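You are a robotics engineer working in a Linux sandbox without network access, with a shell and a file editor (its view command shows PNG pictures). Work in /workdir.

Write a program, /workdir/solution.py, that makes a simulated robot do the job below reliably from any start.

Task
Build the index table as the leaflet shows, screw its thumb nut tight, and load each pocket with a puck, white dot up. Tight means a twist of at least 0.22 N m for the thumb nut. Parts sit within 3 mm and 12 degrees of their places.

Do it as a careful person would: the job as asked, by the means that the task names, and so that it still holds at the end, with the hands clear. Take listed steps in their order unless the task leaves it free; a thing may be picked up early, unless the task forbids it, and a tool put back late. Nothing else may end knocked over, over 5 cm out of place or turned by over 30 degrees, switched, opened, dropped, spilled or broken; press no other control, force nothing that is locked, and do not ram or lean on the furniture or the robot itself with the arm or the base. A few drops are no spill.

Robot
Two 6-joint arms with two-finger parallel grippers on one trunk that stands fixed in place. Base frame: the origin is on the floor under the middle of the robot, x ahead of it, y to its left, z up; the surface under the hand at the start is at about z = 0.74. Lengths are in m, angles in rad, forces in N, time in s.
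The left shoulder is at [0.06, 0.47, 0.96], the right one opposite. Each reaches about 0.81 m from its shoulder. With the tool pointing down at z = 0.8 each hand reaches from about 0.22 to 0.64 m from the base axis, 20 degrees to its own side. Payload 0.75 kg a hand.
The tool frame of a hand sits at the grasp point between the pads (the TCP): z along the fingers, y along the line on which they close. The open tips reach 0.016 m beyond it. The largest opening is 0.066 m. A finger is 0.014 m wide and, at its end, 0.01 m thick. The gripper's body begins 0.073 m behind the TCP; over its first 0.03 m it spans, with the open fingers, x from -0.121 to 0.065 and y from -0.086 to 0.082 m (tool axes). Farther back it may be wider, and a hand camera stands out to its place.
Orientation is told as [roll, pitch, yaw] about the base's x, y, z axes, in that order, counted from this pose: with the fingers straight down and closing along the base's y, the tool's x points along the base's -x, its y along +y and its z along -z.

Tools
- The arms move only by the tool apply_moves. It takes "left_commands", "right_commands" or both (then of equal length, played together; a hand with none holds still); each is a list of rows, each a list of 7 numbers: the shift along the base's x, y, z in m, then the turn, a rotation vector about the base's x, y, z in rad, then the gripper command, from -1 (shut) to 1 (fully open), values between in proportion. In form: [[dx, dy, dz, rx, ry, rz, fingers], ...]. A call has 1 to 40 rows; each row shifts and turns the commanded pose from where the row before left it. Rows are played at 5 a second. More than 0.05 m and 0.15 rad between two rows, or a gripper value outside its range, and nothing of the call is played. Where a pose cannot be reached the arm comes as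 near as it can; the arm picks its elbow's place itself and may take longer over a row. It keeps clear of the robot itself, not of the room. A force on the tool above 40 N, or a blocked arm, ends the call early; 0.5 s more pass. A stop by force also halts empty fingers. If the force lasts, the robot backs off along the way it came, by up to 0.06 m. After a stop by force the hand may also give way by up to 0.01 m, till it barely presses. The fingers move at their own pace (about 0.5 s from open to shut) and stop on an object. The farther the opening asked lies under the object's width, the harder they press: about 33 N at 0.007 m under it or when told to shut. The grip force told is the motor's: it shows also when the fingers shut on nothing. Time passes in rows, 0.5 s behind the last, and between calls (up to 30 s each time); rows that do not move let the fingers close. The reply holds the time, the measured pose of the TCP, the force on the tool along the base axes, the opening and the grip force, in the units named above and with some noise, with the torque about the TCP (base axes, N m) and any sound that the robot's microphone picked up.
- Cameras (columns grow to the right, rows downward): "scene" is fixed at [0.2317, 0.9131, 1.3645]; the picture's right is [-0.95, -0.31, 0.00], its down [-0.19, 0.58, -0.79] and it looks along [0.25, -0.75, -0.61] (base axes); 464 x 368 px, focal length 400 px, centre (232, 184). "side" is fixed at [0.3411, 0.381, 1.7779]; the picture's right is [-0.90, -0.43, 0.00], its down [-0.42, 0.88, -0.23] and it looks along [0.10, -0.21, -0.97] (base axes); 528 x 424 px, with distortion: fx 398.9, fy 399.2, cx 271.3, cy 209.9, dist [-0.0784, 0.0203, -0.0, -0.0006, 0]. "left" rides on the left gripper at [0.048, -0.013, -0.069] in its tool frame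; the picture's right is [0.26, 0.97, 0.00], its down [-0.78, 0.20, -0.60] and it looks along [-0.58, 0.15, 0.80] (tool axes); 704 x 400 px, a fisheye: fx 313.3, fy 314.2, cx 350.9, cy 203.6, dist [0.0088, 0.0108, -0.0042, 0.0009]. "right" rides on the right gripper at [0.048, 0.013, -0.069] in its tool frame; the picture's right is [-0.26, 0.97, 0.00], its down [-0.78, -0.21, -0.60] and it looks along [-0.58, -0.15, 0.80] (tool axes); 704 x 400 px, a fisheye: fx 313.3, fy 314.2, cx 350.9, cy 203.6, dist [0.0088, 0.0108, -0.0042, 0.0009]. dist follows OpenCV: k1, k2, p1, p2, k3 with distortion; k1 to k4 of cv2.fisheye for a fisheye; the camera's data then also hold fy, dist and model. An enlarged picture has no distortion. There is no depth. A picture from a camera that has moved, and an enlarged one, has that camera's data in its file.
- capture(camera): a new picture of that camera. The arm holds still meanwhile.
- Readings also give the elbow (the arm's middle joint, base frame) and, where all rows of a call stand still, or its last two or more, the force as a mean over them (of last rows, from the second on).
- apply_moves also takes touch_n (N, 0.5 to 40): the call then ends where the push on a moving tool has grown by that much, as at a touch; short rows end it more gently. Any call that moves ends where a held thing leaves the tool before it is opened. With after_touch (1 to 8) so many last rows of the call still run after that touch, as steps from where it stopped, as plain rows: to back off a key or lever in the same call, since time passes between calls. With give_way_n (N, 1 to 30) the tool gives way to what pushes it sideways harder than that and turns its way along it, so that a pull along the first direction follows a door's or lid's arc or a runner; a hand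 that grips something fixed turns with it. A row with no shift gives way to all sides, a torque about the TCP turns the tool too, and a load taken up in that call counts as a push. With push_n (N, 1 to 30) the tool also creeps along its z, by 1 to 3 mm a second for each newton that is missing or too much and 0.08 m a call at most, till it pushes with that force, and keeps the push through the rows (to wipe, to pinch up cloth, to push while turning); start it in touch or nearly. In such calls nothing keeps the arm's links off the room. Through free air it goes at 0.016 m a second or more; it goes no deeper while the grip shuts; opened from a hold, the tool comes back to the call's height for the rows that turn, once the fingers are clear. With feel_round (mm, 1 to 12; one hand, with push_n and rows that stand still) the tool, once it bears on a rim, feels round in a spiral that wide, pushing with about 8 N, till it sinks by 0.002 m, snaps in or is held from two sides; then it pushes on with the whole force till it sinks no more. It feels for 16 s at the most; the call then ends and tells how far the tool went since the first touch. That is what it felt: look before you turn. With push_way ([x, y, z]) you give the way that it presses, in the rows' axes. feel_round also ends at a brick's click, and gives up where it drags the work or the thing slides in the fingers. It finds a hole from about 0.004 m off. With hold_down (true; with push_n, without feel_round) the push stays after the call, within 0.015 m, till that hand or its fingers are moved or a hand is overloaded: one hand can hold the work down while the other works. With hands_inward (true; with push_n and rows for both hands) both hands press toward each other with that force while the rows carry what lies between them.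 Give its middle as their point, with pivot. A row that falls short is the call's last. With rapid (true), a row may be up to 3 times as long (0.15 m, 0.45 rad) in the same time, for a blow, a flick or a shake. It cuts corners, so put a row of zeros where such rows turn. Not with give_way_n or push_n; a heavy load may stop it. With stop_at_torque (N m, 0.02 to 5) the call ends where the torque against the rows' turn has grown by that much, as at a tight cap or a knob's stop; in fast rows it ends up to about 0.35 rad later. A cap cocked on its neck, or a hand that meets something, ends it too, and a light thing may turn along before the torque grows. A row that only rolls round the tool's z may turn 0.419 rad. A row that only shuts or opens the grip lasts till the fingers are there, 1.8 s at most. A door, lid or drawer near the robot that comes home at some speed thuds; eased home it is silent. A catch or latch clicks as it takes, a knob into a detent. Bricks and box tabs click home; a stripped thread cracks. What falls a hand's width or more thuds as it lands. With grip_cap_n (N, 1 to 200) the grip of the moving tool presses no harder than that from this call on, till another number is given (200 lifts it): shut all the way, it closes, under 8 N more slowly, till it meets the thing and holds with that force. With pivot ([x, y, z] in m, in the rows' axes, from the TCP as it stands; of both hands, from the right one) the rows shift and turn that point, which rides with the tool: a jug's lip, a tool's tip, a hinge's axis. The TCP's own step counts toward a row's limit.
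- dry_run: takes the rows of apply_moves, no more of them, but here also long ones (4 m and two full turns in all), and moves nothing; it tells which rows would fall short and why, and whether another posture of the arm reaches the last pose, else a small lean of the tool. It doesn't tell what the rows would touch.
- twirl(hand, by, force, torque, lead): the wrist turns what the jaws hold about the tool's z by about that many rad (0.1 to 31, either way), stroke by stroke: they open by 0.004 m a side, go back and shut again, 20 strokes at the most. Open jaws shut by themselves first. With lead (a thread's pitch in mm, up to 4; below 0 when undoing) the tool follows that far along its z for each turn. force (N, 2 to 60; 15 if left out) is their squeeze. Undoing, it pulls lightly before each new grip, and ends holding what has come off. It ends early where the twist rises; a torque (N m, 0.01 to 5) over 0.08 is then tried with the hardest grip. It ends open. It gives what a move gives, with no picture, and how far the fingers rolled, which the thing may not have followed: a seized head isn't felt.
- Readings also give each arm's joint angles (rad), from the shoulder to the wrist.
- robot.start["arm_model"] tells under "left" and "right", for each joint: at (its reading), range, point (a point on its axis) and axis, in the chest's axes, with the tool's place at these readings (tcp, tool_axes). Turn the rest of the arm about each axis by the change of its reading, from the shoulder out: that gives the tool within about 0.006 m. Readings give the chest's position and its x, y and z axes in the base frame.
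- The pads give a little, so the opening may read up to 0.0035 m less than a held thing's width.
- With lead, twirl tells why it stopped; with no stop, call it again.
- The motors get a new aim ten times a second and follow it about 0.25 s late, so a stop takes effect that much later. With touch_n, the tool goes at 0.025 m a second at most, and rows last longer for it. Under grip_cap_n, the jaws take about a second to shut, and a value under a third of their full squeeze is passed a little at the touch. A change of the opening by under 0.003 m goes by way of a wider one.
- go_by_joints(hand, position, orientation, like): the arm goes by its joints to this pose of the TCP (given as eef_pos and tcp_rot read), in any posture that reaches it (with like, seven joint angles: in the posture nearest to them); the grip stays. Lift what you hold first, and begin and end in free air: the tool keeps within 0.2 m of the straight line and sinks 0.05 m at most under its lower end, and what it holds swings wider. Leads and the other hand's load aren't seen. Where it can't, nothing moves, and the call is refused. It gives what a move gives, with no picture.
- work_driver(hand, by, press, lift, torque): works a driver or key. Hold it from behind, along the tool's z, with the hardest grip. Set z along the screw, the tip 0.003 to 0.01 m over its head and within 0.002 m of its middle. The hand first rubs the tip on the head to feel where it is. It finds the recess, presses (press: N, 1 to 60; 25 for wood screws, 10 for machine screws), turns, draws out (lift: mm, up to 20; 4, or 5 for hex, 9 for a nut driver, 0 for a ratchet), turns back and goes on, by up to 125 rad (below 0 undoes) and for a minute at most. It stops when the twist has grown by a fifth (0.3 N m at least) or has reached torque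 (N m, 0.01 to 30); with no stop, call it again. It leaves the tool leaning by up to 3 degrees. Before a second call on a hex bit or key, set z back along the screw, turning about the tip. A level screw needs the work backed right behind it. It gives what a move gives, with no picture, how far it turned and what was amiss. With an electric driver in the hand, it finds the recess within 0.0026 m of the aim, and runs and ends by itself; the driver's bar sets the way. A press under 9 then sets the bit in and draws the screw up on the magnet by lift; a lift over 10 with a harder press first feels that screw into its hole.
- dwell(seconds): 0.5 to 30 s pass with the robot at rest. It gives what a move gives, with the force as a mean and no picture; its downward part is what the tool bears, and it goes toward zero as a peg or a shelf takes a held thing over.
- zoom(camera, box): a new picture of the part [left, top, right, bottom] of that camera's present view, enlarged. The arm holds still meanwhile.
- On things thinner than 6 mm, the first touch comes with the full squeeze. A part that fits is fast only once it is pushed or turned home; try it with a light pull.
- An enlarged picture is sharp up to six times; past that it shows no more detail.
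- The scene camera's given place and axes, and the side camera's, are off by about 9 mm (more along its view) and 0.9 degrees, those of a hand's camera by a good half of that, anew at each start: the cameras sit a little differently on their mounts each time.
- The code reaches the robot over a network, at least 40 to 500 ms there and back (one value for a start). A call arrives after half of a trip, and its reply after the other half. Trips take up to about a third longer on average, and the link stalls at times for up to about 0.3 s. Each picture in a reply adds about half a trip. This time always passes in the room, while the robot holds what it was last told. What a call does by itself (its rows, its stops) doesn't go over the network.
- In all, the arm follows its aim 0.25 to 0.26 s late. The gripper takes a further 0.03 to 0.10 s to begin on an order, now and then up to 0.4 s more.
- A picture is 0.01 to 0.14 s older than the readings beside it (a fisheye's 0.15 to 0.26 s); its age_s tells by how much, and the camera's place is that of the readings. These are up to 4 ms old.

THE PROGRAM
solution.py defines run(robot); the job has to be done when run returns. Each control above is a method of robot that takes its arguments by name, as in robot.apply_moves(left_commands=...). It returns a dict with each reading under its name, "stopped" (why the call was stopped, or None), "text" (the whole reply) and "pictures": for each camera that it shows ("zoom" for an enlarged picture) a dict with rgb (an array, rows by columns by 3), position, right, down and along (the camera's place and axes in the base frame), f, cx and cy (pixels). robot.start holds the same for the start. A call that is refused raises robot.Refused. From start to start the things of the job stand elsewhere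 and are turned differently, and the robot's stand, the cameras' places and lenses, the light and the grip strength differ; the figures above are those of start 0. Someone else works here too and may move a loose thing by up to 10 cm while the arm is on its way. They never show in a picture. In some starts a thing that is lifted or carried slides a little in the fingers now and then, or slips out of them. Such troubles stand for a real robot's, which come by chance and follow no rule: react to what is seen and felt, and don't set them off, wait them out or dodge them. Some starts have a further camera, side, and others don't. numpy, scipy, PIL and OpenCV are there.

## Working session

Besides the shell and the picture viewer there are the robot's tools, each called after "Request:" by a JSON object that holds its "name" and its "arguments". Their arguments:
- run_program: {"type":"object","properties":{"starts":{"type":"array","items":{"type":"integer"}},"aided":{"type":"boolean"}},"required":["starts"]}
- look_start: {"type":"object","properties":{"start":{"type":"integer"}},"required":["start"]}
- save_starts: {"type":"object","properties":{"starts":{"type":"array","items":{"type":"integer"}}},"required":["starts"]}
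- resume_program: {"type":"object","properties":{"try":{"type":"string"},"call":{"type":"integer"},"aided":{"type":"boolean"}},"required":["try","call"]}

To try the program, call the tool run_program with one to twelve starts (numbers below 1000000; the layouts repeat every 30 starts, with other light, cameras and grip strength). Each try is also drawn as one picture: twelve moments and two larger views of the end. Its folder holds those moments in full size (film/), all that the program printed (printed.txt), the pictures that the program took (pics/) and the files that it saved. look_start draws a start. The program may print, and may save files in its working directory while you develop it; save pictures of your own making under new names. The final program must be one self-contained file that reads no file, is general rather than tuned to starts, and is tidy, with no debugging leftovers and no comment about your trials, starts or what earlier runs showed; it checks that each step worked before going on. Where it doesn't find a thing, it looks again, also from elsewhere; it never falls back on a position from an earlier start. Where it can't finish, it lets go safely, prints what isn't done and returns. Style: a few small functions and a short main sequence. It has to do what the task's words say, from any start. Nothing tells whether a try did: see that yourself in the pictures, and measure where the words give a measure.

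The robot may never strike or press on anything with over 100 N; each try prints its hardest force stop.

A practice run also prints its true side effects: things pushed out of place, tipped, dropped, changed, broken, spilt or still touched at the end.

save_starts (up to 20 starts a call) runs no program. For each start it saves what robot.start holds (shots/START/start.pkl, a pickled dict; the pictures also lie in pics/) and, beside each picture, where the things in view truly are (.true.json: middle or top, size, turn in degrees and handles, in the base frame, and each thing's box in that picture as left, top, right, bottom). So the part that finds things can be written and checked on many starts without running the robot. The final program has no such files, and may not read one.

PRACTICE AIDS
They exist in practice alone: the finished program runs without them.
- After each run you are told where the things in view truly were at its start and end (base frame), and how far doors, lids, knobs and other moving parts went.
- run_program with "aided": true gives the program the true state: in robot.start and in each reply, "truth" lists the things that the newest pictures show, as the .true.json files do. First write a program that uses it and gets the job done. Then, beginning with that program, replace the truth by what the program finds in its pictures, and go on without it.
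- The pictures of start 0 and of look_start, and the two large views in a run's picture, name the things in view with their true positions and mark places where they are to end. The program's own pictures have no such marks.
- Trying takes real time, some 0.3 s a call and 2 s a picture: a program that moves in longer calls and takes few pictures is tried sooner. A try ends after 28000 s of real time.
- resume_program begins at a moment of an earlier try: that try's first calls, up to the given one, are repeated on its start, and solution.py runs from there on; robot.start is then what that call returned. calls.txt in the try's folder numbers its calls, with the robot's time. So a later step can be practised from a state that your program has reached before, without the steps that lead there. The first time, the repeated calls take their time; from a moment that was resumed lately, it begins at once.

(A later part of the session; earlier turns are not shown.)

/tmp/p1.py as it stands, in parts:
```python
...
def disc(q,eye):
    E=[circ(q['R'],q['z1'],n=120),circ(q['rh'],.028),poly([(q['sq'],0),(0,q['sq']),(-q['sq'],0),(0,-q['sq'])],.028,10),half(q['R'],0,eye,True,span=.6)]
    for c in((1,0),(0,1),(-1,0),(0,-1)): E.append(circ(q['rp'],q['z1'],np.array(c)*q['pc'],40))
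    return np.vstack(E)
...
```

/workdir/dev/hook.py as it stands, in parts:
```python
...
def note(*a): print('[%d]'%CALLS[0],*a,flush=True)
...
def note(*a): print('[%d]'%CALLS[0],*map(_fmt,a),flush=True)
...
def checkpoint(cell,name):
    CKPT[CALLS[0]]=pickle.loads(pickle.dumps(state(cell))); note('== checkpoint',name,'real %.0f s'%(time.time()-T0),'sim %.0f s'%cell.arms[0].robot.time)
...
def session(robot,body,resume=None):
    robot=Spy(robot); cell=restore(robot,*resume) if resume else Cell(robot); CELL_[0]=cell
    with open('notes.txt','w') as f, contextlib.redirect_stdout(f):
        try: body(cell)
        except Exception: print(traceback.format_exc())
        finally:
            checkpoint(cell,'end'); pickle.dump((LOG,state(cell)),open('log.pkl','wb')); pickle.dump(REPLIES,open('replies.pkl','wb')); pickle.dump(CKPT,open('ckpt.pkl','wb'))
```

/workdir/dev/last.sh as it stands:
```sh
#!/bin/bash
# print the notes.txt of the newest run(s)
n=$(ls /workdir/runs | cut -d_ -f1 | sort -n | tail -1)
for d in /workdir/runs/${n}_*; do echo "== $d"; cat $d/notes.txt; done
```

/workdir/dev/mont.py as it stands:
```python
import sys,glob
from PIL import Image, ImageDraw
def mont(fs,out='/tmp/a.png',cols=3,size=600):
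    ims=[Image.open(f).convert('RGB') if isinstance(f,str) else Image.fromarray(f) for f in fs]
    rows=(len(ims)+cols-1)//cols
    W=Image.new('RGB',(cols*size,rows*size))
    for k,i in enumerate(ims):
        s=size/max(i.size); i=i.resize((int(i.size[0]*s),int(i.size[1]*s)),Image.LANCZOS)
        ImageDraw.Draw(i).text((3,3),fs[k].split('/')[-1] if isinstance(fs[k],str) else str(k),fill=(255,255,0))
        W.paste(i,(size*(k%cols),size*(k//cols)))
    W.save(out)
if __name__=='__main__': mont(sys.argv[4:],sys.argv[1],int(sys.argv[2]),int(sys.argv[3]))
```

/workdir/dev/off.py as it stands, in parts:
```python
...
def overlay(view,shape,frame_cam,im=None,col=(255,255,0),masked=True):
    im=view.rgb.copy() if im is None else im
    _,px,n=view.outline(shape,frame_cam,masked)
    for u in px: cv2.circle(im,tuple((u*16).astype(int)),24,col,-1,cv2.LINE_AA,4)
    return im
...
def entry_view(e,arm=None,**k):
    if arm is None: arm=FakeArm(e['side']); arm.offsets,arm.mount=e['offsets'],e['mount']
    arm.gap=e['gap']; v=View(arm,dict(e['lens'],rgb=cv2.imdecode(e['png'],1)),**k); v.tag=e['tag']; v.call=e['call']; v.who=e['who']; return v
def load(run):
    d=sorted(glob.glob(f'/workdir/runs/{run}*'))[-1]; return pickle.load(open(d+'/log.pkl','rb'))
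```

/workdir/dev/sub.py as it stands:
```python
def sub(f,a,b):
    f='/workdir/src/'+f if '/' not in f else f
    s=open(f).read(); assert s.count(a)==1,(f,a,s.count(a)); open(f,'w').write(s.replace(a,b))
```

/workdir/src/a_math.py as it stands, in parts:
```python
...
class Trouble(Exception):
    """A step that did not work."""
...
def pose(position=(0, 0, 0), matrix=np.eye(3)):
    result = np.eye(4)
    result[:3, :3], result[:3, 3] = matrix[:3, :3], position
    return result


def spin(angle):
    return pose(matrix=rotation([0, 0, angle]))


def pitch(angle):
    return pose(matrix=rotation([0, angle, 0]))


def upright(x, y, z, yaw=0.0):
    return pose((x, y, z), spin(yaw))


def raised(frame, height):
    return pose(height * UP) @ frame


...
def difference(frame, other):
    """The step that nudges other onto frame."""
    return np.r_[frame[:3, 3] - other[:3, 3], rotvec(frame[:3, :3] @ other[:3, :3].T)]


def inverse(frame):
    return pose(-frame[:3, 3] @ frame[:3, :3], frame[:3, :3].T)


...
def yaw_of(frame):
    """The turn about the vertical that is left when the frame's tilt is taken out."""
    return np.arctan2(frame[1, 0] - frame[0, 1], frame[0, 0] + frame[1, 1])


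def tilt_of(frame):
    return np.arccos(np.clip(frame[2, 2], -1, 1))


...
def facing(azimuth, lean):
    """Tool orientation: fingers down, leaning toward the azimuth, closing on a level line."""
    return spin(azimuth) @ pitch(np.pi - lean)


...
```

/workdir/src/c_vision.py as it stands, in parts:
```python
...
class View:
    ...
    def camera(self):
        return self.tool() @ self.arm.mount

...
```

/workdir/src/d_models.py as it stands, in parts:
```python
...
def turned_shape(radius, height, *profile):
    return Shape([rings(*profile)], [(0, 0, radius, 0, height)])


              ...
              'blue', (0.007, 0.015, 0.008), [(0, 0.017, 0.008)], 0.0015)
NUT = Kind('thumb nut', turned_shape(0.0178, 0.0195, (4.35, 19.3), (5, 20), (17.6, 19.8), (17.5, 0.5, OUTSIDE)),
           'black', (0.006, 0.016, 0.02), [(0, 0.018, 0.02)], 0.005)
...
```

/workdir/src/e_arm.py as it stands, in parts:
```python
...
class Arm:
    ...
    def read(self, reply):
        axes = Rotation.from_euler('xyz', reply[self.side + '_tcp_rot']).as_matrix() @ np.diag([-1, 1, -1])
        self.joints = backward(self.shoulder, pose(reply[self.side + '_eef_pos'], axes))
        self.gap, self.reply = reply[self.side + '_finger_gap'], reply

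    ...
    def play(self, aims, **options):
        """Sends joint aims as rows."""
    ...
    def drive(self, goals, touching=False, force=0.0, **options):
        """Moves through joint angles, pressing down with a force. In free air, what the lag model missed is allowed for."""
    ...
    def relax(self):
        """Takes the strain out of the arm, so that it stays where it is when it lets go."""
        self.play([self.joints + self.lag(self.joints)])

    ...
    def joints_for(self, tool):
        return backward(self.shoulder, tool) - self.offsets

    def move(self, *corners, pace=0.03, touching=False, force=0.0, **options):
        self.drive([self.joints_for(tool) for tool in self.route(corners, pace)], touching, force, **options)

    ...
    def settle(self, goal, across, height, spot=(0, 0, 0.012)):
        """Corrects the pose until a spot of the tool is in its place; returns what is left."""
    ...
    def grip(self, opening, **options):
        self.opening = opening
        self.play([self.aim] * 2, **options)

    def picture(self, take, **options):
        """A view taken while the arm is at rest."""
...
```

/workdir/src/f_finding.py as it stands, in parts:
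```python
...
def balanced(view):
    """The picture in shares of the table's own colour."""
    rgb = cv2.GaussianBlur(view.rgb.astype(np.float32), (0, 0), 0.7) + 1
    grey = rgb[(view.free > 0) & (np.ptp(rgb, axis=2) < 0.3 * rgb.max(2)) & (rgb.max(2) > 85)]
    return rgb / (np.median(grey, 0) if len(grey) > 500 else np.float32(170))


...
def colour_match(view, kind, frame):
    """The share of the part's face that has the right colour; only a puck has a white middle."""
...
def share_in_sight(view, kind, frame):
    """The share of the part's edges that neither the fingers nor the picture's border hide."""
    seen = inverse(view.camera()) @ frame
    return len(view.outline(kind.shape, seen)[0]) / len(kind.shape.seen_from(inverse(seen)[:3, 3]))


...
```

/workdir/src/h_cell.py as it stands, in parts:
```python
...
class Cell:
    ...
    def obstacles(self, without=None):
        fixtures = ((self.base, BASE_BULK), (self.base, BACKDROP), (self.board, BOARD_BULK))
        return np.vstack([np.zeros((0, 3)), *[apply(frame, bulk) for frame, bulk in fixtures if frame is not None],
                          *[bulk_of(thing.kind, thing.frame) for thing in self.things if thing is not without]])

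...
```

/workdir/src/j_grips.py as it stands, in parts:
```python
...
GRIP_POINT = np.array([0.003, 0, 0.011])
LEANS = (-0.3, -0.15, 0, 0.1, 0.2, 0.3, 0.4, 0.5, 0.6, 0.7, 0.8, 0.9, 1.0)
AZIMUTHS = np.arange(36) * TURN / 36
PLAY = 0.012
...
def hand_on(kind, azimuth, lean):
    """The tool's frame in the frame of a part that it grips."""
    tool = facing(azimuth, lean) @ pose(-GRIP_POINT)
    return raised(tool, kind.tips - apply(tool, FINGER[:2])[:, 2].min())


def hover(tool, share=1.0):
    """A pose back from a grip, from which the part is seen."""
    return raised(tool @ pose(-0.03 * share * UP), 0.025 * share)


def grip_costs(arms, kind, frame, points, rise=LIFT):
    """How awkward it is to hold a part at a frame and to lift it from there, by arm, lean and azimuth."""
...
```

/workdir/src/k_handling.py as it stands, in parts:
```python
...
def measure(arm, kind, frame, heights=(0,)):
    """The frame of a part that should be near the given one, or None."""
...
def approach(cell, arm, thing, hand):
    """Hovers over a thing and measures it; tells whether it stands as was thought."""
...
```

View /tmp/a.png

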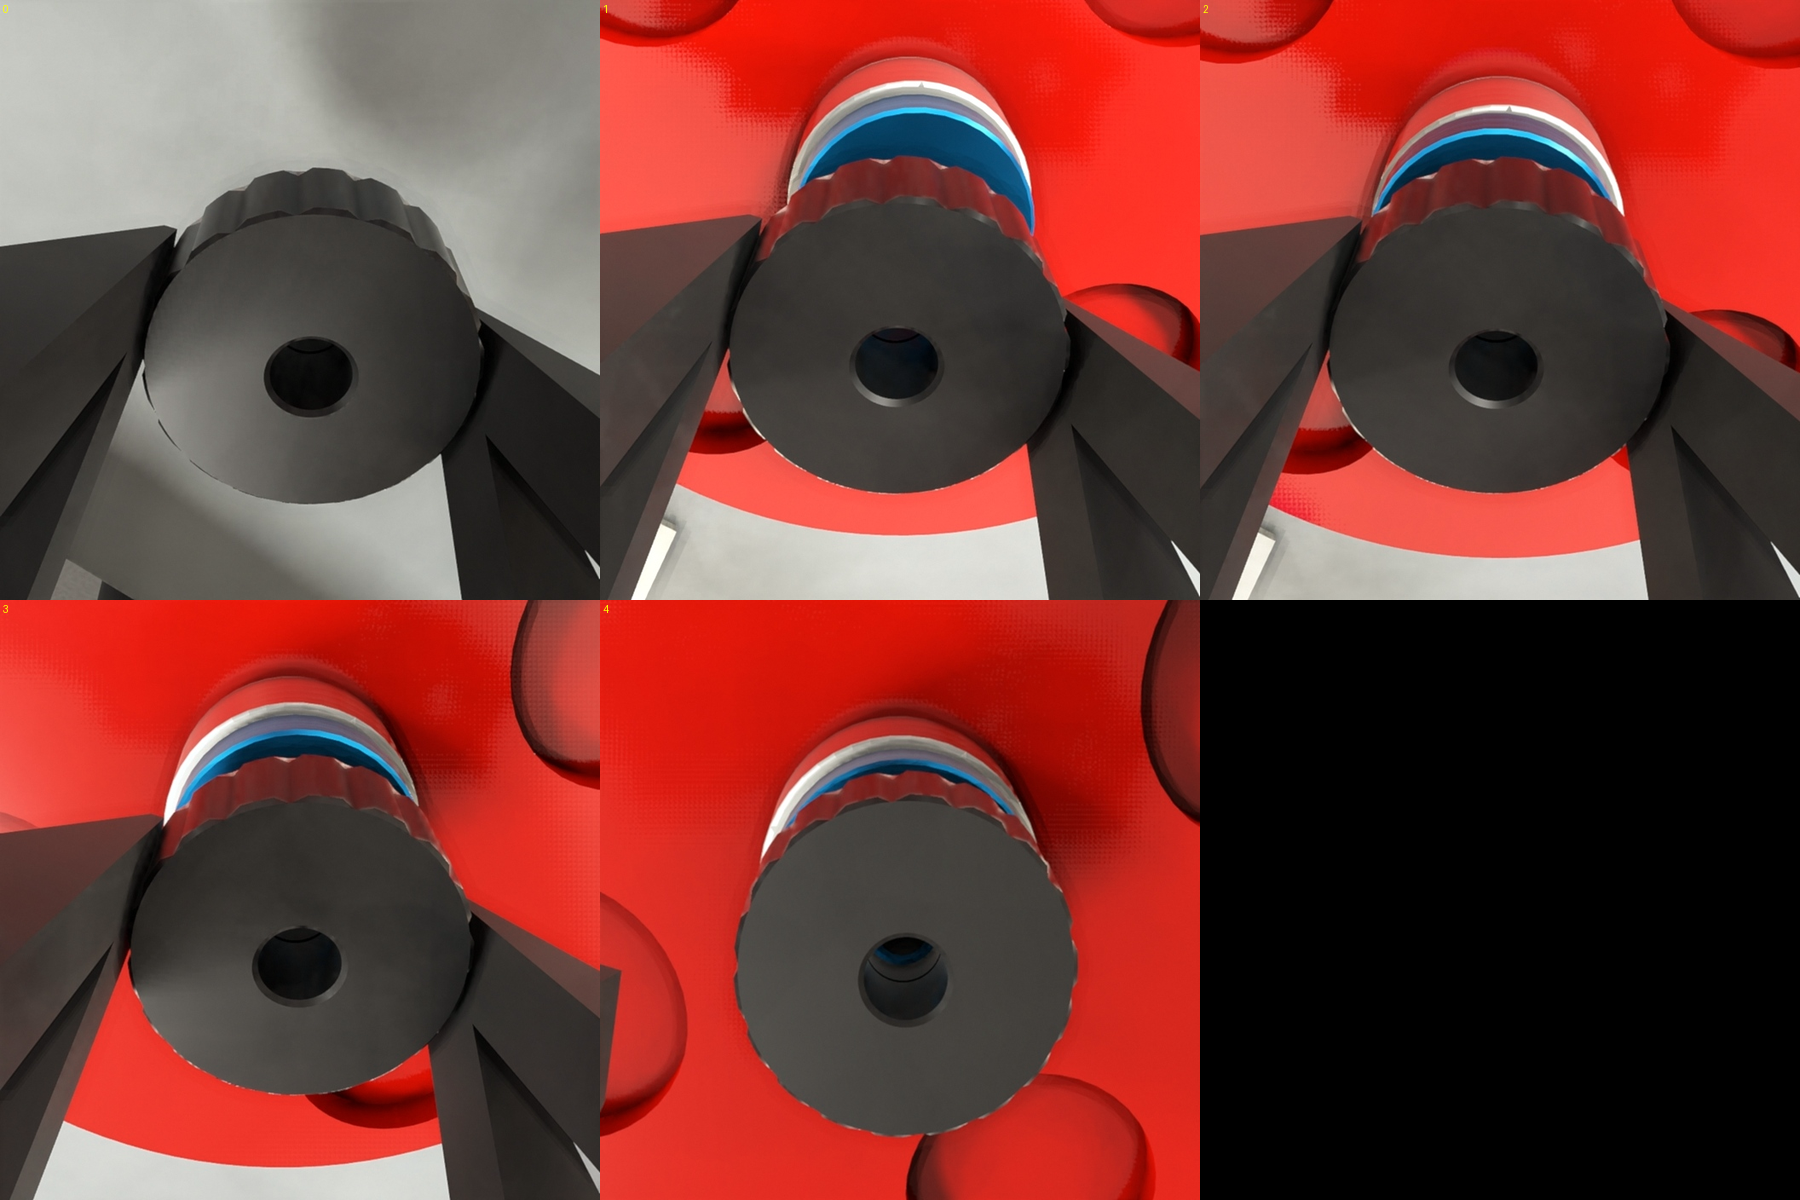

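View /workdir/runs/018_start6/film.png

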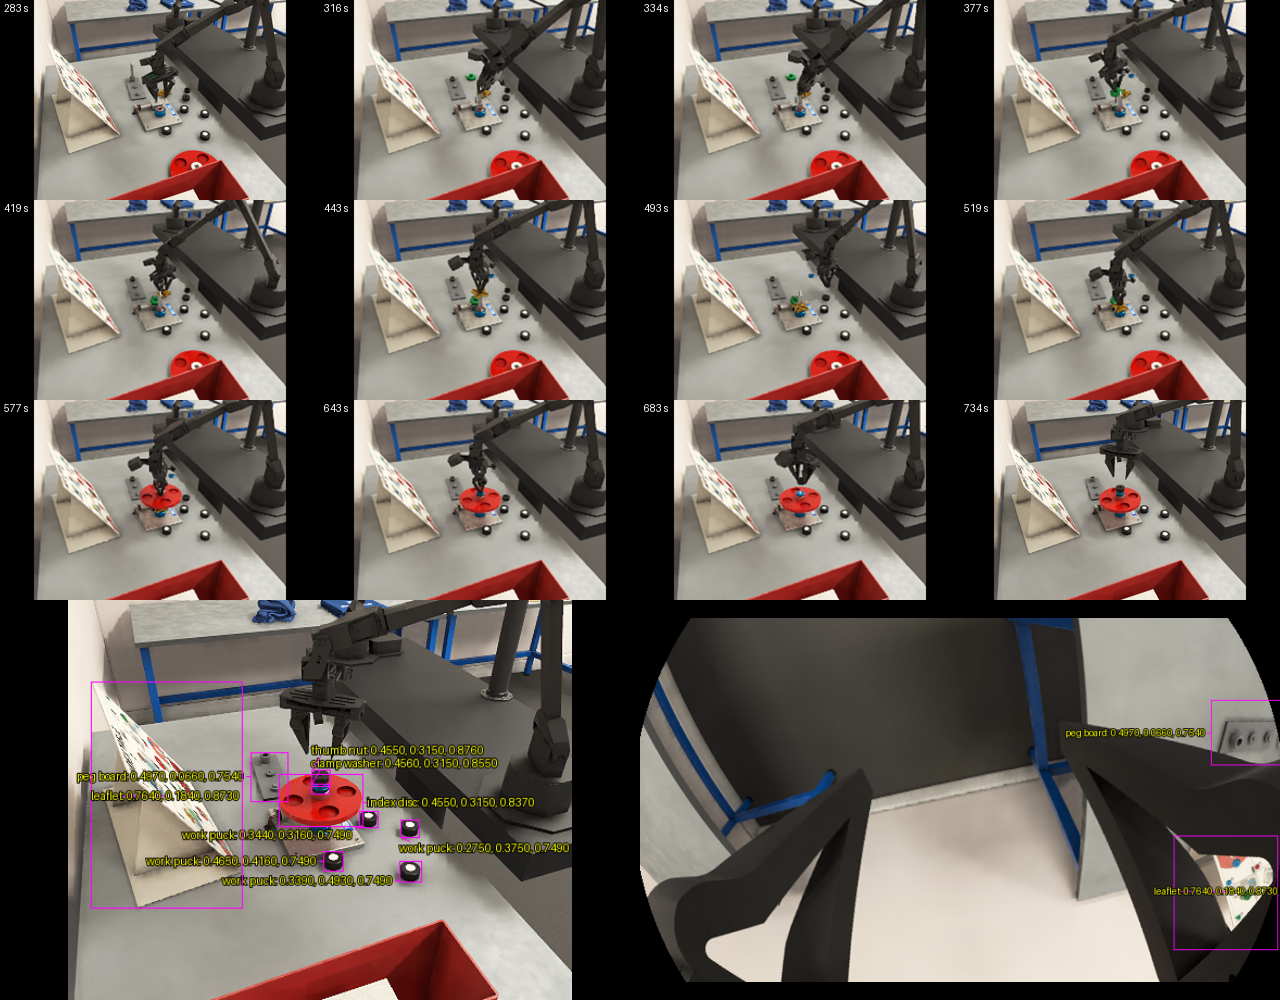

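```bash
cd /workdir; cat > /tmp/a.py <<'E'
exec(open('/workdir/dev/sub.py').read())
sub('j_grips.py','''    """The tool's frame in the frame of a part that it grips."""
    tool = facing(azimuth, lean) @ pose(-GRIP_POINT)''','''    """The tool's frame in the frame of a part that it grips; an upright hand has the nut on its roll axis."""
    tool = facing(azimuth, lean) @ pose(-GRIP_POINT * [kind is not NUT or lean != 0, 1, 1])''')
E
python3 /tmp/a.py
cat > src/l_nut.py <<'E'


# ---------------------------------------------------------------- the thumb nut

def plan_stroke(cell, nut):
    """The handiest clockwise stroke round the nut: its arm, the tool's frame on the nut at its start, and its angle."""
    costs, strokes = grip_costs(cell.arms, NUT, nut.frame, cell.obstacles(nut), 0.01), []
    for a, n, k in zip(*np.nonzero(np.isfinite(costs))):
        worst = np.maximum.accumulate(costs[a, n, k - np.arange(len(AZIMUTHS) - 3)])
        scores = worst[1:] + 20 / np.arange(1, len(worst))
        strokes.append((scores.min(), cell.arms[a], hand_on(NUT, AZIMUTHS[k], LEANS[n]), AZIMUTHS[scores.argmin() + 1]))
    best = min(strokes, key=lambda stroke: stroke[0], default=(np.inf,))
    if not np.isfinite(best[0]):
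        raise Trouble('no hand can turn the nut')
    return best[1:]


def orbit(arm, axis, tool, angle, pace, **options):
    """Swings the hand from a pose round an upright axis."""
    steps = np.linspace(0, angle, int(abs(angle) / pace) + 2)[1:]
    arm.drive([arm.joints_for(axis @ spin(step) @ inverse(axis) @ tool) for step in steps], **options)
E
cat > solution.py <<'E'
exec(open('/workdir/dev/hook.py').read())
def tq(arm):
    r=arm.reply; t=np.array(r[arm.side+'_wrist_torque']); return 'tq',t.round(2).tolist(),'F',r[arm.side+'_contact_force'],'grip',r[arm.side+'_grip_force'],arm.gap
def body(cell):
    nut=cell.all(NUT)[0]; nut.frame=cell.base@upright(0,0,.126)
    arm,hand,angle=plan_stroke(cell,nut); note('stroke',angle,np.pi-tilt_of(hand))
    approach(cell,arm,nut,hand); axis=upright(*nut.frame[:3,3],yaw_of(cell.base)); start=axis@hand
    arm.move(hover(start,.4),pace=.015); arm.move(start,pace=.006)
    total=0
    for s in range(9):
        note('settle',arm.settle(start,.0008,.0015)*1e3)
        arm.grip(0,grip_cap_n=10); note('grip',*tq(arm)); t0=arm.tool(); hold=inverse(t0)@axis; done=0; risen=False
        checkpoint(cell,'gripped')
        while done<angle-.01 and not risen:
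            step=min(angle-done,1.5 if total<26 else .5)
            orbit(arm,axis,axis@spin(-done)@inverse(axis)@t0,-step,.13,touching=True,force=1.0)
            done+=step; total+=step
            note('turn %.2f'%total,difference(arm.tool()@hold,axis@spin(-done))*1e3,*tq(arm))
            risen=arm.reply[arm.side+'_wrist_torque'][2]>.2
        if risen: break
        arm.relax(); arm.grip(NUT.width+PLAY)
        axis=raised(axis,-.00125*angle/TURN); start=axis@hand
        orbit(arm,axis,axis@spin(-done)@hand,done,.13,touching=True)
    checkpoint(cell,'risen')
    for cap in (10,10,10,14,14,14,20,20,20):
        if done>angle-.1: break
        orbit(arm,axis,axis@spin(-done)@inverse(axis)@t0,-.1,.03,touching=True,force=1.0,grip_cap_n=cap); done+=.1
        note('cap',cap,difference(arm.tool()@hold,axis@spin(-done))*1e3,*tq(arm))
    arm.relax(); arm.grip(NUT.width+PLAY); arm.move(raised(arm.tool(),.03),pace=.008); measure(arm,NUT,cell.base@upright(0,0,.119),(0,.004,.008))
def run(robot): session(robot,body,('018',341))
E
```

```text
(no output)
```

Request:
{"name": "resume_program", "arguments": {"try": "018_start6", "call": 341}}

```text
start 6: the program ran to its end; ended at 756 s after 5 calls; force stops 0; side effects: none; picture: runs/019_start6/film.png
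truly, at the start (base frame, m): ball bearing middle [0.598, 0.287, 0.745], turned 69.0 degrees; spindle middle [0.492, -0.002, 0.803], turned -94.0 degrees; geneva cross middle [0.379, 0.16, 0.751], turned -101.0 degrees; drive crank middle [0.394, -0.01, 0.753], turned -52.0 degrees; spacer sleeve middle [0.263, 0.179, 0.748], turned -127.0 degrees; index disc middle [0.444, 0.625, 0.754], turned 174.0 degrees; clamp washer middle [0.278, 0.01, 0.744], turned -109.0 degrees; work puck middle [0.339, 0.493, 0.749], turned 22.0 degrees; work puck middle [0.465, 0.416, 0.749], turned 6.0 degrees; work puck middle [0.344, 0.316, 0.749], turned 118.0 degrees; work puck middle [0.275, 0.375, 0.749], turned -58.0 degrees; thumb nut middle [0.3, 0.242, 0.75], turned -38.0 degrees; peg board middle [0.497, 0.066, 0.754], turned -94.0 degrees
truly, at the end (base frame, m): spindle middle [0.455, 0.315, 0.812], turned -139.0 degrees; drive crank middle [0.455, 0.256, 0.793], turned -87.0 degrees; index disc middle [0.455, 0.315, 0.837], turned 132.0 degrees; clamp washer middle [0.455, 0.315, 0.855], turned -69.0 degrees; work puck middle [0.339, 0.493, 0.749], turned 22.0 degrees; work puck middle [0.465, 0.416, 0.749], turned 6.0 degrees; work puck middle [0.344, 0.316, 0.749], turned 118.0 degrees; work puck middle [0.275, 0.375, 0.749], turned -58.0 degrees; thumb nut middle [0.455, 0.315, 0.876], turned -22.0 degrees; peg board middle [0.497, 0.066, 0.754], turned -95.0 degrees; leaflet middle [0.764, 0.184, 0.873], turned -82.0 degrees
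```

```bash
cd /workdir; dev/last.sh | head -120
```

```text
== /workdir/runs/019_start6
[341] stroke 5.585053606381854 0.0
[346] measure thumb nut 0 [0.0 0.0 -4.0 0.0 0.0 0.0]
Traceback (most recent call last):
  File "<string>", line 52, in session
  File "solution.py", line 7, in body
    approach(cell,arm,nut,hand); axis=upright(*nut.frame[:3,3],yaw_of(cell.base)); start=axis@hand
    ~~~~~~~~^^^^^^^^^^^^^^^^^^^
  File "/workdir/src/k_handling.py", line 56, in approach
    raise Trouble(f'the {thing.kind.name} is no longer where it was')
<run_path>.Trouble: the thumb nut is no longer where it was

[346] == checkpoint end real 146 s sim 754 s
```

```bash
cd /workdir; cat > /tmp/b.py <<'E'
exec(open('/workdir/dev/off.py').read())
LOG,S=load('019'); v=entry_view(LOG[0]); f=S['base']@upright(0,0,.126)
im=overlay(v,NUT.shape,inverse(v.camera())@f)
print(colour_match(v,NUT,f),share_in_sight(v,NUT,f)); b=balanced(v); print(v.rgb[350,300]/b[350,300])
mont([im,(np.clip(b*170,0,255)).astype(np.uint8)],'/tmp/a.png',2,600)
E
python3 /tmp/b.py
```

```text
0.0 1.0
[101.1137  97.5459  93.1088]
```

View /tmp/a.png

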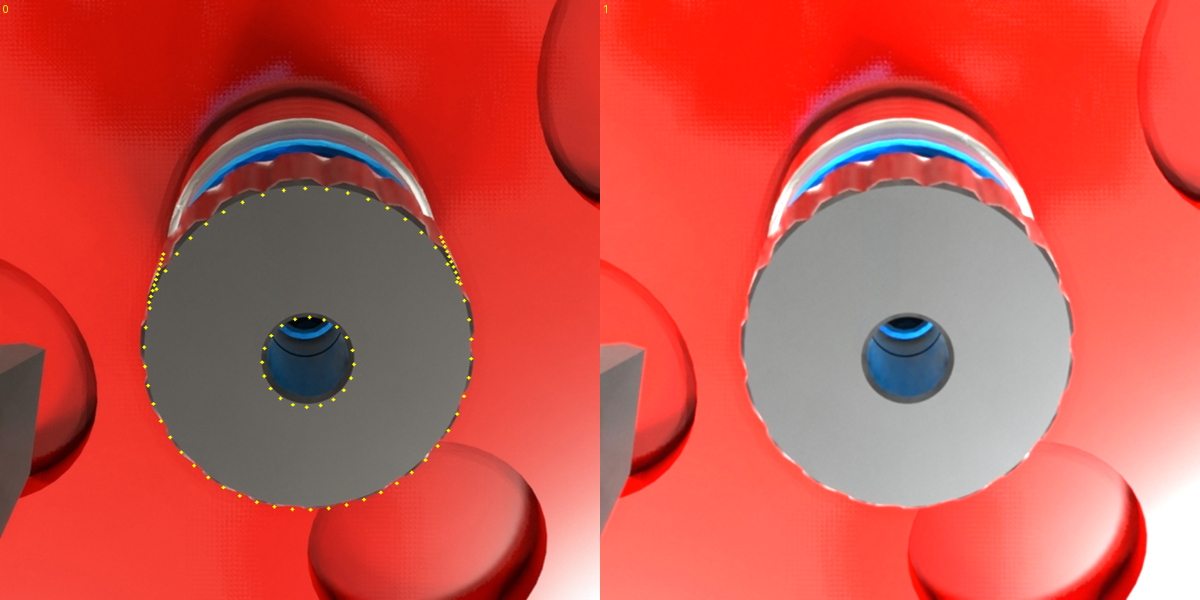

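```bash
cd /workdir; cat > /tmp/a.py <<'E'
exec(open('/workdir/dev/sub.py').read())
sub('f_finding.py','''    """The picture in shares of the table's own colour."""''','''    """The picture in shares of the table's own colour, or of a grey as bright as most of the picture."""''')
sub('f_finding.py','''    return rgb / (np.median(grey, 0) if len(grey) > 500 else np.float32(170))''','''    table = np.median(grey, 0) if len(grey) > 500 else np.full(3, 170, np.float32)
    return rgb / table / max(1, 0.85 * float(np.percentile(rgb.max(2)[view.free > 0], 60) / table.max()))''')
sub('d_models.py','turned_shape(0.0178, 0.0195,','turned_shape(0.0177, 0.0195,')
E
python3 /tmp/a.py; python3 /tmp/b.py
```

```text
0.85365367 1.0
[189.8885 183.1883 174.8556]
```

Request:
{"name": "resume_program", "arguments": {"try": "018_start6", "call": 341}}

```text
start 6: the program ran to its end; ended at 1031 s after 107 calls; force stops 0; side effects: none; picture: runs/020_start6/film.png
truly, at the start (base frame, m): ball bearing middle [0.598, 0.287, 0.745], turned 69.0 degrees; spindle middle [0.492, -0.002, 0.803], turned -94.0 degrees; geneva cross middle [0.379, 0.16, 0.751], turned -101.0 degrees; drive crank middle [0.394, -0.01, 0.753], turned -52.0 degrees; spacer sleeve middle [0.263, 0.179, 0.748], turned -127.0 degrees; index disc middle [0.444, 0.625, 0.754], turned 174.0 degrees; clamp washer middle [0.278, 0.01, 0.744], turned -109.0 degrees; work puck middle [0.339, 0.493, 0.749], turned 22.0 degrees; work puck middle [0.465, 0.416, 0.749], turned 6.0 degrees; work puck middle [0.344, 0.316, 0.749], turned 118.0 degrees; work puck middle [0.275, 0.375, 0.749], turned -58.0 degrees; thumb nut middle [0.3, 0.242, 0.75], turned -38.0 degrees; peg board middle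 [0.497, 0.066, 0.754], turned -94.0 degrees
truly, at the end (base frame, m): spindle middle [0.455, 0.315, 0.812], turned -142.0 degrees; drive crank middle [0.455, 0.256, 0.793], turned -87.0 degrees; index disc middle [0.455, 0.315, 0.837], turned 125.0 degrees; clamp washer middle [0.455, 0.315, 0.855], turned -80.0 degrees; work puck middle [0.339, 0.493, 0.749], turned 22.0 degrees; work puck middle [0.465, 0.416, 0.749], turned 6.0 degrees; work puck middle [0.344, 0.316, 0.749], turned 118.0 degrees; work puck middle [0.275, 0.375, 0.749], turned -58.0 degrees; thumb nut middle [0.455, 0.315, 0.869], turned 125.0 degrees; peg board middle [0.497, 0.066, 0.754], turned -95.0 degrees; leaflet middle [0.764, 0.184, 0.873], turned -82.0 degrees
```

```bash
cd /workdir; dev/last.sh | head -120
```

```text
== /workdir/runs/020_start6
[341] stroke 5.585053606381854 0.0
[346] measure thumb nut 0.74 [0.2 -0.3 0.2 1.8 4.4 -0.0]
[349] settle [-0.7 -0.3 -0.9 -5.1 6.8 -8.4]
[350] grip tq [0.06 0.17 -0.03] F [1.80 -0.70 2.40] grip 8.7 0.0348
[350] == checkpoint gripped real 26 s sim 765 s
[351] turn 1.50 [-1.6 0.4 -0.1 0.1 8.8 7.9] tq [0.00 0.06 0.07] F [-3.00 1.60 1.60] grip 8.8 0.0348
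[352] turn 3.00 [-0.2 1.6 -0.6 11.1 17.5 10.6] tq [-0.02 -0.01 0.11] F [-2.30 0.40 4.00] grip 8.1 0.0348
[353] turn 4.50 [0.5 0.7 -0.7 20.0 3.1 9.0] tq [0.00 0.10 0.07] F [2.80 0.50 3.10] grip 8.5 0.0348
[354] turn 5.59 [0.0 0.3 -1.0 8.4 -2.6 4.8] tq [-0.01 -0.01 0.04] F [-0.40 0.00 2.30] grip 8.6 0.0348
[361] settle [0.0 0.1 -0.0 2.4 1.7 -1.4]
[362] grip tq [-0.06 0.00 -0.07] F [-0.90 0.50 -0.20] grip 8.4 0.0354
[362] == checkpoint gripped real 72 s sim 801 s
[363] turn 7.09 [-1.3 -0.2 -0.0 -6.3 10.6 10.1] tq [0.02 -0.03 0.11] F [-5.00 2.00 -0.50] grip 8.7 0.0354
[364] turn 8.59 [-1.5 1.1 -0.1 11.7 19.8 4.9] tq [0.19 -0.05 0.10] F [-6.20 4.30 0.50] grip 8.2 0.0354
[365] turn 10.09 [0.8 1.2 -1.0 14.6 1.9 11.1] tq [0.06 0.25 0.10] F [3.60 -1.80 4.60] grip 8.1 0.0355
[366] turn 11.17 [0.7 0.4 -1.0 1.3 -4.0 7.8] tq [-0.01 -0.02 0.00] F [1.90 -0.40 -0.10] grip 8.5 0.0355
[375] settle [0.5 -0.6 1.7 -6.8 -1.8 4.7]
[376] grip tq [0.03 0.04 0.01] F [-0.70 -0.10 -0.70] grip 8.1 0.0346
[376] == checkpoint gripped real 158 s sim 842 s
[377] turn 12.67 [-1.8 0.4 -0.0 0.9 9.9 0.9] tq [-0.04 0.01 0.09] F [-2.90 0.00 -0.60] grip 9.0 0.0346
[378] turn 14.17 [-1.0 2.1 -0.1 15.0 17.5 7.5] tq [-0.01 0.04 0.09] F [0.90 -0.80 1.20] grip 8.7 0.0348
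[379] turn 15.67 [1.1 2.2 -0.4 17.1 1.7 9.9] tq [0.05 0.11 0.12] F [3.80 -1.20 2.40] grip 8.1 0.0348
[380] turn 16.76 [0.5 0.7 -0.8 6.4 -4.4 -1.2] tq [-0.08 -0.15 0.01] F [2.10 -1.00 0.80] grip 8.2 0.0348
[388] settle [-0.7 0.2 -1.2 -3.2 4.5 3.7]
[389] grip tq [0.03 0.13 0.00] F [2.40 -0.70 0.90] grip 7.4 0.0351
[389] == checkpoint gripped real 248 s sim 880 s
[390] turn 18.26 [-1.5 -0.1 -0.1 -4.7 12.4 2.0] tq [-0.01 -0.10 0.10] F [-3.30 1.80 1.00] grip 8.0 0.0351
[391] turn 19.76 [-1.1 1.5 -0.5 11.7 17.8 1.8] tq [0.04 0.19 0.07] F [-1.10 0.10 3.00] grip 7.3 0.0351
[392] turn 21.26 [0.2 1.1 -0.7 14.5 4.7 1.1] tq [-0.07 -0.12 0.06] F [-2.10 2.60 0.10] grip 8.1 0.0351
[393] turn 22.34 [0.7 0.5 -1.2 3.8 -2.0 -7.1] tq [-0.05 -0.11 -0.02] F [2.20 -0.30 1.10] grip 7.7 0.0351
[399] settle [-0.1 -0.9 -0.1 -4.5 1.7 0.8]
[400] grip tq [0.06 0.07 -0.01] F [1.70 -0.10 -1.00] grip 8.3 0.0355
[400] == checkpoint gripped real 325 s sim 915 s
[401] turn 23.84 [-1.5 0.6 -0.4 -2.6 8.9 0.9] tq [-0.04 -0.07 0.08] F [-2.50 1.00 0.30] grip 8.0 0.0355
[402] turn 25.34 [-0.7 1.7 -0.5 13.0 15.1 7.5] tq [0.07 0.15 0.06] F [2.90 -0.30 3.20] grip 8.2 0.0355
[403] turn 26.84 [0.9 1.1 -0.8 13.4 1.8 7.0] tq [-0.02 -0.11 0.08] F [0.20 0.10 1.60] grip 8.1 0.0355
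[404] turn 27.34 [1.0 0.7 -1.0 8.2 -2.8 5.9] tq [-0.08 -0.07 0.08] F [-0.90 0.00 1.10] grip 7.5 0.0355
[405] turn 27.84 [0.7 0.1 -1.0 4.2 -2.0 4.0] tq [-0.07 -0.12 0.09] F [0.90 -0.10 1.20] grip 7.9 0.0355
[406] turn 27.93 [0.5 0.0 -1.0 3.5 -3.1 2.8] tq [-0.09 -0.16 0.09] F [-0.70 -0.20 0.30] grip 8.0 0.0355
[411] settle [0.2 0.4 1.1 4.7 -0.5 -2.1]
[412] grip tq [-0.06 0.04 -0.02] F [2.10 -0.80 0.00] grip 8.8 0.0351
[412] == checkpoint gripped real 415 s sim 951 s
[413] turn 28.43 [-1.2 0.9 -0.0 0.5 5.6 4.9] tq [-0.08 -0.17 0.09] F [-3.10 0.70 -0.40] grip 8.5 0.035
[414] turn 28.93 [-1.1 0.2 -0.2 -2.2 7.4 2.8] tq [0.04 -0.03 0.11] F [0.20 -0.10 1.80] grip 8.7 0.035
[415] turn 29.43 [-1.9 0.2 -0.2 -1.0 13.8 4.0] tq [-0.07 -0.15 0.07] F [-5.60 2.20 0.40] grip 8.4 0.035
[416] turn 29.93 [-2.2 0.8 -0.2 2.8 15.3 3.2] tq [-0.07 -0.21 0.10] F [-5.00 1.90 -0.90] grip 8.3 0.035
[417] turn 30.43 [-2.7 1.3 -0.3 10.3 19.7 9.5] tq [-0.05 -0.15 0.07] F [-5.30 1.40 0.20] grip 8.2 0.0343
[418] turn 30.93 [-2.6 2.2 -0.1 13.5 19.4 8.7] tq [0.06 0.14 0.02] F [-2.50 1.50 -0.10] grip 7.3 0.0343
[419] turn 31.43 [-1.4 2.0 -0.4 16.5 13.6 9.5] tq [0.07 0.14 0.13] F [0.40 -0.70 1.50] grip 8.4 0.0343
[420] turn 31.93 [-0.4 2.3 -0.4 17.6 11.3 9.3] tq [0.05 0.15 0.10] F [1.20 -0.10 2.40] grip 8.4 0.0343
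[421] turn 32.43 [0.0 2.2 -0.6 15.1 3.0 8.0] tq [-0.05 -0.21 0.07] F [-0.40 0.10 -0.60] grip 8.0 0.0343
[422] turn 32.93 [0.3 1.8 -0.6 11.1 0.0 10.9] tq [-0.06 -0.20 0.05] F [0.20 -0.10 0.60] grip 8.4 0.0343
[423] turn 33.43 [0.3 1.2 -0.7 6.1 -1.1 10.0] tq [-0.06 -0.03 0.14] F [3.50 -1.40 2.50] grip 8.5 0.0343
[424] turn 33.51 [0.2 1.1 -0.9 6.4 -2.4 7.8] tq [-0.12 -0.13 0.16] F [0.40 0.10 0.40] grip 8.6 0.0343
[429] settle [-0.1 -0.7 0.1 -3.9 -4.7 0.7]
[430] grip tq [0.03 0.06 0.00] F [4.80 -2.00 0.70] grip 8.0 0.0352
[430] == checkpoint gripped real 536 s sim 995 s
[431] turn 34.01 [-0.6 0.3 -0.1 -0.9 3.1 5.9] tq [-0.12 -0.15 0.18] F [2.20 -1.30 0.80] grip 8.1 0.0352
[432] turn 34.51 [-1.2 1.0 0.0 2.7 7.3 6.8] tq [-0.03 -0.08 0.08] F [0.50 -0.70 -0.30] grip 8.4 0.0354
[433] turn 35.01 [-1.4 1.2 -0.2 4.7 10.0 9.8] tq [-0.02 -0.13 0.12] F [0.80 0.60 0.20] grip 7.9 0.0343
[434] turn 35.51 [-2.4 1.9 -0.2 7.8 16.1 7.9] tq [-0.10 -0.22 0.26] F [-3.20 1.00 -0.20] grip 10.4 0.0349
[434] == checkpoint risen real 558 s sim 1004 s
[435] cap 10 [-2.4 2.0 -0.2 7.2 15.5 10.9] tq [-0.09 -0.19 0.21] F [-3.00 0.80 0.50] grip 10.9 0.0351
[436] cap 10 [-2.4 2.1 -0.1 9.4 17.7 10.0] tq [-0.09 -0.23 0.14] F [-3.20 1.60 0.20] grip 10.9 0.0352
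[437] cap 10 [-2.4 2.2 0.0 9.0 17.8 8.0] tq [-0.09 -0.14 0.22] F [-2.30 0.80 0.40] grip 11.5 0.0352
[438] cap 14 [-2.7 2.5 0.1 10.8 20.1 7.1] tq [-0.07 -0.22 0.17] F [-4.70 0.70 0.20] grip 11.7 0.0345
[439] cap 14 [-2.5 2.4 0.1 11.0 17.7 13.1] tq [0.09 0.11 0.27] F [-1.00 -0.30 2.00] grip 13.8 0.0345
[440] cap 14 [-2.6 2.7 0.1 11.9 19.4 15.2] tq [0.04 0.16 0.37] F [-0.50 0.50 2.10] grip 13.8 0.0345
[441] cap 20 [-2.8 2.8 0.4 13.5 19.1 14.2] tq [0.01 0.06 0.26] F [-1.10 1.30 0.90] grip 17.3 0.0338
[442] cap 20 [-3.3 3.6 0.2 15.0 23.4 11.3] tq [-0.01 -0.02 0.19] F [-3.40 1.10 0.90] grip 16.3 0.0339
[443] cap 20 [-3.4 4.7 0.3 18.6 22.2 11.3] tq [-0.10 -0.14 0.25] F [-6.70 3.40 3.00] grip 14.8 0.0327
[448] measure thumb nut 0.59 [0.8 -0.2 -0.1 0.5 -34.3 -0.2]
[448] == checkpoint end real 641 s sim 1030 s
```

```bash
cd /workdir; cat > solution.py <<'E'
exec(open('/workdir/dev/hook.py').read())
def tq(arm):
    r=arm.reply; t=np.array(r[arm.side+'_wrist_torque']); return 'tq',t.round(2).tolist(),'F',r[arm.side+'_contact_force'],'grip',r[arm.side+'_grip_force'],arm.gap
def body(cell):
    nut=cell.all(NUT)[0]; nut.frame=cell.base@upright(0,0,.119); arm=cell.arms[0]; disc=cell.all(DISC)[0]
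    az=yaw_of(inverse(nut.frame)@arm.tool()@pitch(np.pi))
    hand=hand_on(NUT,az,1e-6)
    approach(cell,arm,nut,hand); measure(arm,DISC,disc.frame@spin(-.1)); axis=upright(*nut.frame[:3,3],yaw_of(cell.base)); start=axis@hand
    arm.move(hover(start,.4),pace=.015); arm.move(start,pace=.006)
    note('settle',arm.settle(start,.0008,.0015)*1e3)
    arm.grip(0,grip_cap_n=200); note('grip',*tq(arm)); t0=arm.tool(); hold=inverse(t0)@axis
    checkpoint(cell,'gripped'); q0=arm.joints[5]; a0=arm.aim.copy()
    for k in range(1,25):
        arm.play([a0+[0,0,0,0,0,.02*k]]); t=tq(arm)
        note('%.2f q6 %.3f'%(.02*k,arm.joints[5]-q0),difference(arm.tool()@hold,axis)*1e3,*t)
        if k%8==0:
            for j in range(2):
                arm.read(robot_.dwell(seconds=1)); note('   dwell q6 %.3f'%(arm.joints[5]-q0),*tq(arm))
    print(arm.reply['text'])
    arm.relax(); arm.grip(NUT.width+PLAY); arm.move(hover(arm.tool()),pace=.008); measure(arm,NUT,cell.base@upright(0,0,.119),(0,.004,.008)); measure(arm,DISC,disc.frame@spin(-.1))
def run(robot):
    def b(cell):
        global robot_; robot_=cell.arms[0].robot; body(cell)
    session(robot,b,('020',448))
E
```

```text
(no output)
```

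Request:
{"name": "resume_program", "arguments": {"try": "020_start6", "call": 448}}

```text
start 6: the program ran to its end; ended at 1091 s after 45 calls; force stops 0; side effects: none; picture: runs/021_start6/film.png
truly, at the start (base frame, m): ball bearing middle [0.598, 0.287, 0.745], turned 69.0 degrees; spindle middle [0.492, -0.002, 0.803], turned -94.0 degrees; geneva cross middle [0.379, 0.16, 0.751], turned -101.0 degrees; drive crank middle [0.394, -0.01, 0.753], turned -52.0 degrees; spacer sleeve middle [0.263, 0.179, 0.748], turned -127.0 degrees; index disc middle [0.444, 0.625, 0.754], turned 174.0 degrees; clamp washer middle [0.278, 0.01, 0.744], turned -109.0 degrees; work puck middle [0.339, 0.493, 0.749], turned 22.0 degrees; work puck middle [0.465, 0.416, 0.749], turned 6.0 degrees; work puck middle [0.344, 0.316, 0.749], turned 118.0 degrees; work puck middle [0.275, 0.375, 0.749], turned -58.0 degrees; thumb nut middle [0.3, 0.242, 0.75], turned -38.0 degrees; peg board middle [0.497, 0.066, 0.754], turned -94.0 degrees
truly, at the end (base frame, m): spindle middle [0.455, 0.315, 0.812], turned -143.0 degrees; drive crank middle [0.455, 0.256, 0.793], turned -87.0 degrees; index disc middle [0.455, 0.315, 0.837], turned 124.0 degrees; clamp washer middle [0.455, 0.315, 0.855], turned -88.0 degrees; work puck middle [0.339, 0.493, 0.749], turned 22.0 degrees; work puck middle [0.465, 0.416, 0.749], turned 6.0 degrees; work puck middle [0.344, 0.316, 0.749], turned 118.0 degrees; work puck middle [0.275, 0.375, 0.749], turned -58.0 degrees; thumb nut middle [0.455, 0.315, 0.869], turned 113.0 degrees; peg board middle [0.497, 0.066, 0.754], turned -95.0 degrees; leaflet middle [0.764, 0.184, 0.873], turned -82.0 degrees
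```

```bash
cd /workdir; dev/last.sh | head -120
```

```text
== /workdir/runs/021_start6
[452] measure thumb nut 0.71 [-0.8 -0.5 1.4 0.1 18.9 0.4]
[453] measure index disc 0.75 [-0.1 0.2 -0.2 -0.9 -0.6 -58.0]
[456] settle [0.1 -0.2 1.5 -0.9 2.2 0.5]
[457] grip tq [-0.05 0.06 0.01] F [1.20 -0.80 -0.10] grip 29.5 0.0337
[457] == checkpoint gripped real 610 s sim 1046 s
[458] 0.02 q6 0.015 [-0.1 0.0 -0.0 -1.4 1.2 -13.0] tq [-0.04 0.03 0.08] F [2.40 -0.90 0.00] grip 28.6 0.0337
[459] 0.04 q6 0.027 [0.0 0.3 0.0 0.5 0.4 -27.0] tq [-0.08 0.05 0.27] F [2.10 -0.90 -0.40] grip 28.5 0.0337
[460] 0.06 q6 0.041 [0.1 0.4 0.1 -0.9 1.6 -39.0] tq [-0.17 0.02 0.37] F [-0.40 0.50 -0.10] grip 29.1 0.0337
[461] 0.08 q6 0.065 [0.2 0.6 -0.1 -2.4 0.8 -61.0] tq [-0.13 0.08 0.37] F [2.60 -1.70 0.00] grip 29.9 0.0337
[462] 0.10 q6 0.088 [0.1 0.7 -0.1 -3.7 2.2 -82.0] tq [-0.09 0.05 0.38] F [2.20 -1.20 1.10] grip 28.9 0.0337
[463] 0.12 q6 0.111 [0.3 0.8 -0.0 -5.5 2.9 -103.0] tq [-0.12 -0.03 0.40] F [-1.90 -1.20 0.20] grip 28.8 0.0337
[464] 0.14 q6 0.127 [0.2 0.9 -0.0 -6.9 4.3 -116.9] tq [-0.10 -0.01 0.43] F [-1.20 -0.20 -0.10] grip 29.1 0.0337
[465] 0.16 q6 0.142 [0.3 1.0 -0.0 -7.7 2.9 -132.0] tq [-0.25 0.09 0.41] F [1.50 -0.20 -0.20] grip 29.5 0.0337
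[466]    dwell q6 0.147 tq [-0.25 0.14 0.30] F [1.60 -1.40 0.10] grip 29.1 0.0337
[467]    dwell q6 0.149 tq [-0.17 0.08 0.26] F [1.10 -0.40 -0.30] grip 29.0 0.0337
[468] 0.18 q6 0.169 [0.2 0.9 -0.0 -5.6 2.3 -161.0] tq [-0.11 -0.02 0.34] F [-1.60 0.20 0.00] grip 29.1 0.0337
[469] 0.20 q6 0.190 [0.2 1.1 -0.0 -6.8 3.8 -180.0] tq [-0.10 -0.01 0.35] F [-1.20 0.60 0.30] grip 29.1 0.0337
[470] 0.22 q6 0.202 [0.3 1.1 -0.0 -7.2 3.2 -192.0] tq [-0.30 0.01 0.42] F [-0.60 -1.20 0.10] grip 28.9 0.0337
[471] 0.24 q6 0.224 [0.3 1.2 -0.0 -6.2 4.5 -215.0] tq [-0.32 0.01 0.48] F [-1.50 -0.10 0.80] grip 28.8 0.0337
[472] 0.26 q6 0.241 [0.3 1.1 -0.0 -7.1 3.2 -231.0] tq [-0.34 0.03 0.48] F [-0.90 0.30 1.10] grip 28.7 0.0337
[473] 0.28 q6 0.259 [0.3 1.1 -0.0 -6.8 3.6 -250.0] tq [-0.34 0.07 0.46] F [-1.60 0.10 -0.40] grip 28.9 0.0337
[474] 0.30 q6 0.281 [0.3 1.2 -0.0 -6.4 4.0 -272.0] tq [-0.28 0.09 0.49] F [2.70 -1.60 -0.10] grip 29.3 0.0337
[475] 0.32 q6 0.302 [0.3 1.2 -0.0 -6.0 4.4 -294.0] tq [-0.31 0.07 0.47] F [-1.00 0.10 0.00] grip 29.2 0.0337
[476]    dwell q6 0.308 tq [-0.29 0.04 0.35] F [-0.30 0.60 0.00] grip 28.8 0.0337
[477]    dwell q6 0.309 tq [-0.27 -0.01 0.27] F [-1.20 -0.40 -0.30] grip 29.0 0.0337
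[478] 0.34 q6 0.326 [0.3 1.2 -0.0 -5.6 4.8 -318.0] tq [-0.09 0.02 0.42] F [-0.90 0.00 0.80] grip 28.9 0.0337
[479] 0.36 q6 0.338 [0.3 1.2 -0.0 -5.4 5.1 -330.0] tq [-0.34 0.07 0.48] F [-0.50 0.30 -0.40] grip 29.2 0.0337
[480] 0.38 q6 0.360 [0.3 1.3 -0.1 -6.3 4.0 -351.0] tq [-0.12 0.50 0.48] F [3.10 -1.60 1.50] grip 28.8 0.0337
[481] 0.40 q6 0.378 [0.4 1.2 -0.1 -6.0 4.4 -370.0] tq [-0.30 0.10 0.50] F [-1.80 0.30 0.00] grip 29.0 0.0337
[482] 0.42 q6 0.400 [0.4 1.2 -0.1 -7.0 3.3 -391.1] tq [-0.13 0.50 0.51] F [3.70 -1.60 1.40] grip 29.2 0.0337
[483] 0.44 q6 0.419 [0.3 1.3 -0.1 -6.0 4.4 -411.0] tq [-0.16 0.50 0.51] F [3.50 -1.90 1.70] grip 28.7 0.0337
[484] 0.46 q6 0.441 [0.4 1.4 -0.1 -5.6 4.9 -433.0] tq [-0.33 0.12 0.49] F [-1.90 -0.70 1.30] grip 28.9 0.0337
[485] 0.48 q6 0.464 [0.3 1.3 -0.1 -6.6 3.9 -456.1] tq [-0.13 0.51 0.51] F [3.20 -1.80 1.70] grip 29.2 0.0337
[486]    dwell q6 0.470 tq [-0.16 0.47 0.34] F [3.00 -2.60 1.40] grip 29.0 0.0337
[487]    dwell q6 0.472 tq [-0.11 0.38 0.29] F [2.90 -2.30 1.60] grip 28.6 0.0337
time_s: 1083.0
left_eef_pos: [0.4567, 0.3156, 0.8804]
left_tcp_rot: [-0.026, -0.005, -0.983]
left_contact_force: [2.9, -2.3, 1.6]
left_mean force: [2.87, -1.81, 1.2]
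left_wrist_torque: [-0.11, 0.38, 0.29]
left_finger_gap: 0.0337
left_grip_force: 28.6
left_joint angles: [0.36, 0.363, 0.0, 1.691, 0.028, 1.1, -0.637]
left_elbow: [0.2108, 0.4136, 1.2164]
right_eef_pos: [0.2764, -0.5225, 1.0678]
right_tcp_rot: [-0.024, -0.023, -0.073]
right_contact_force: [0.2, -0.4, 0.1]
right_mean force: [0.04, 0.0, -0.19]
right_wrist_torque: [-0.01, 0.04, -0.02]
right_finger_gap: 0.0662
right_grip_force: 0.1
right_joint angles: [-0.218, -0.468, 0.0, 1.997, -0.021, 1.588, -0.147]
right_elbow: [-0.0194, -0.4543, 1.2522]
chest position: [-0.0001, -0.0, 0.9599]
chest axes: [[1.0, 0.0, 0.0001], [0.0, 1.0, 0.0], [-0.0001, 0.0, 1.0]]
[492] measure thumb nut 0.66 [-0.4 0.8 1.7 33.4 14.8 -0.1]
[493] measure index disc 0.75 [0.3 0.7 -0.0 2.2 -0.6 -88.9]
[493] == checkpoint end real 741 s sim 1088 s
```

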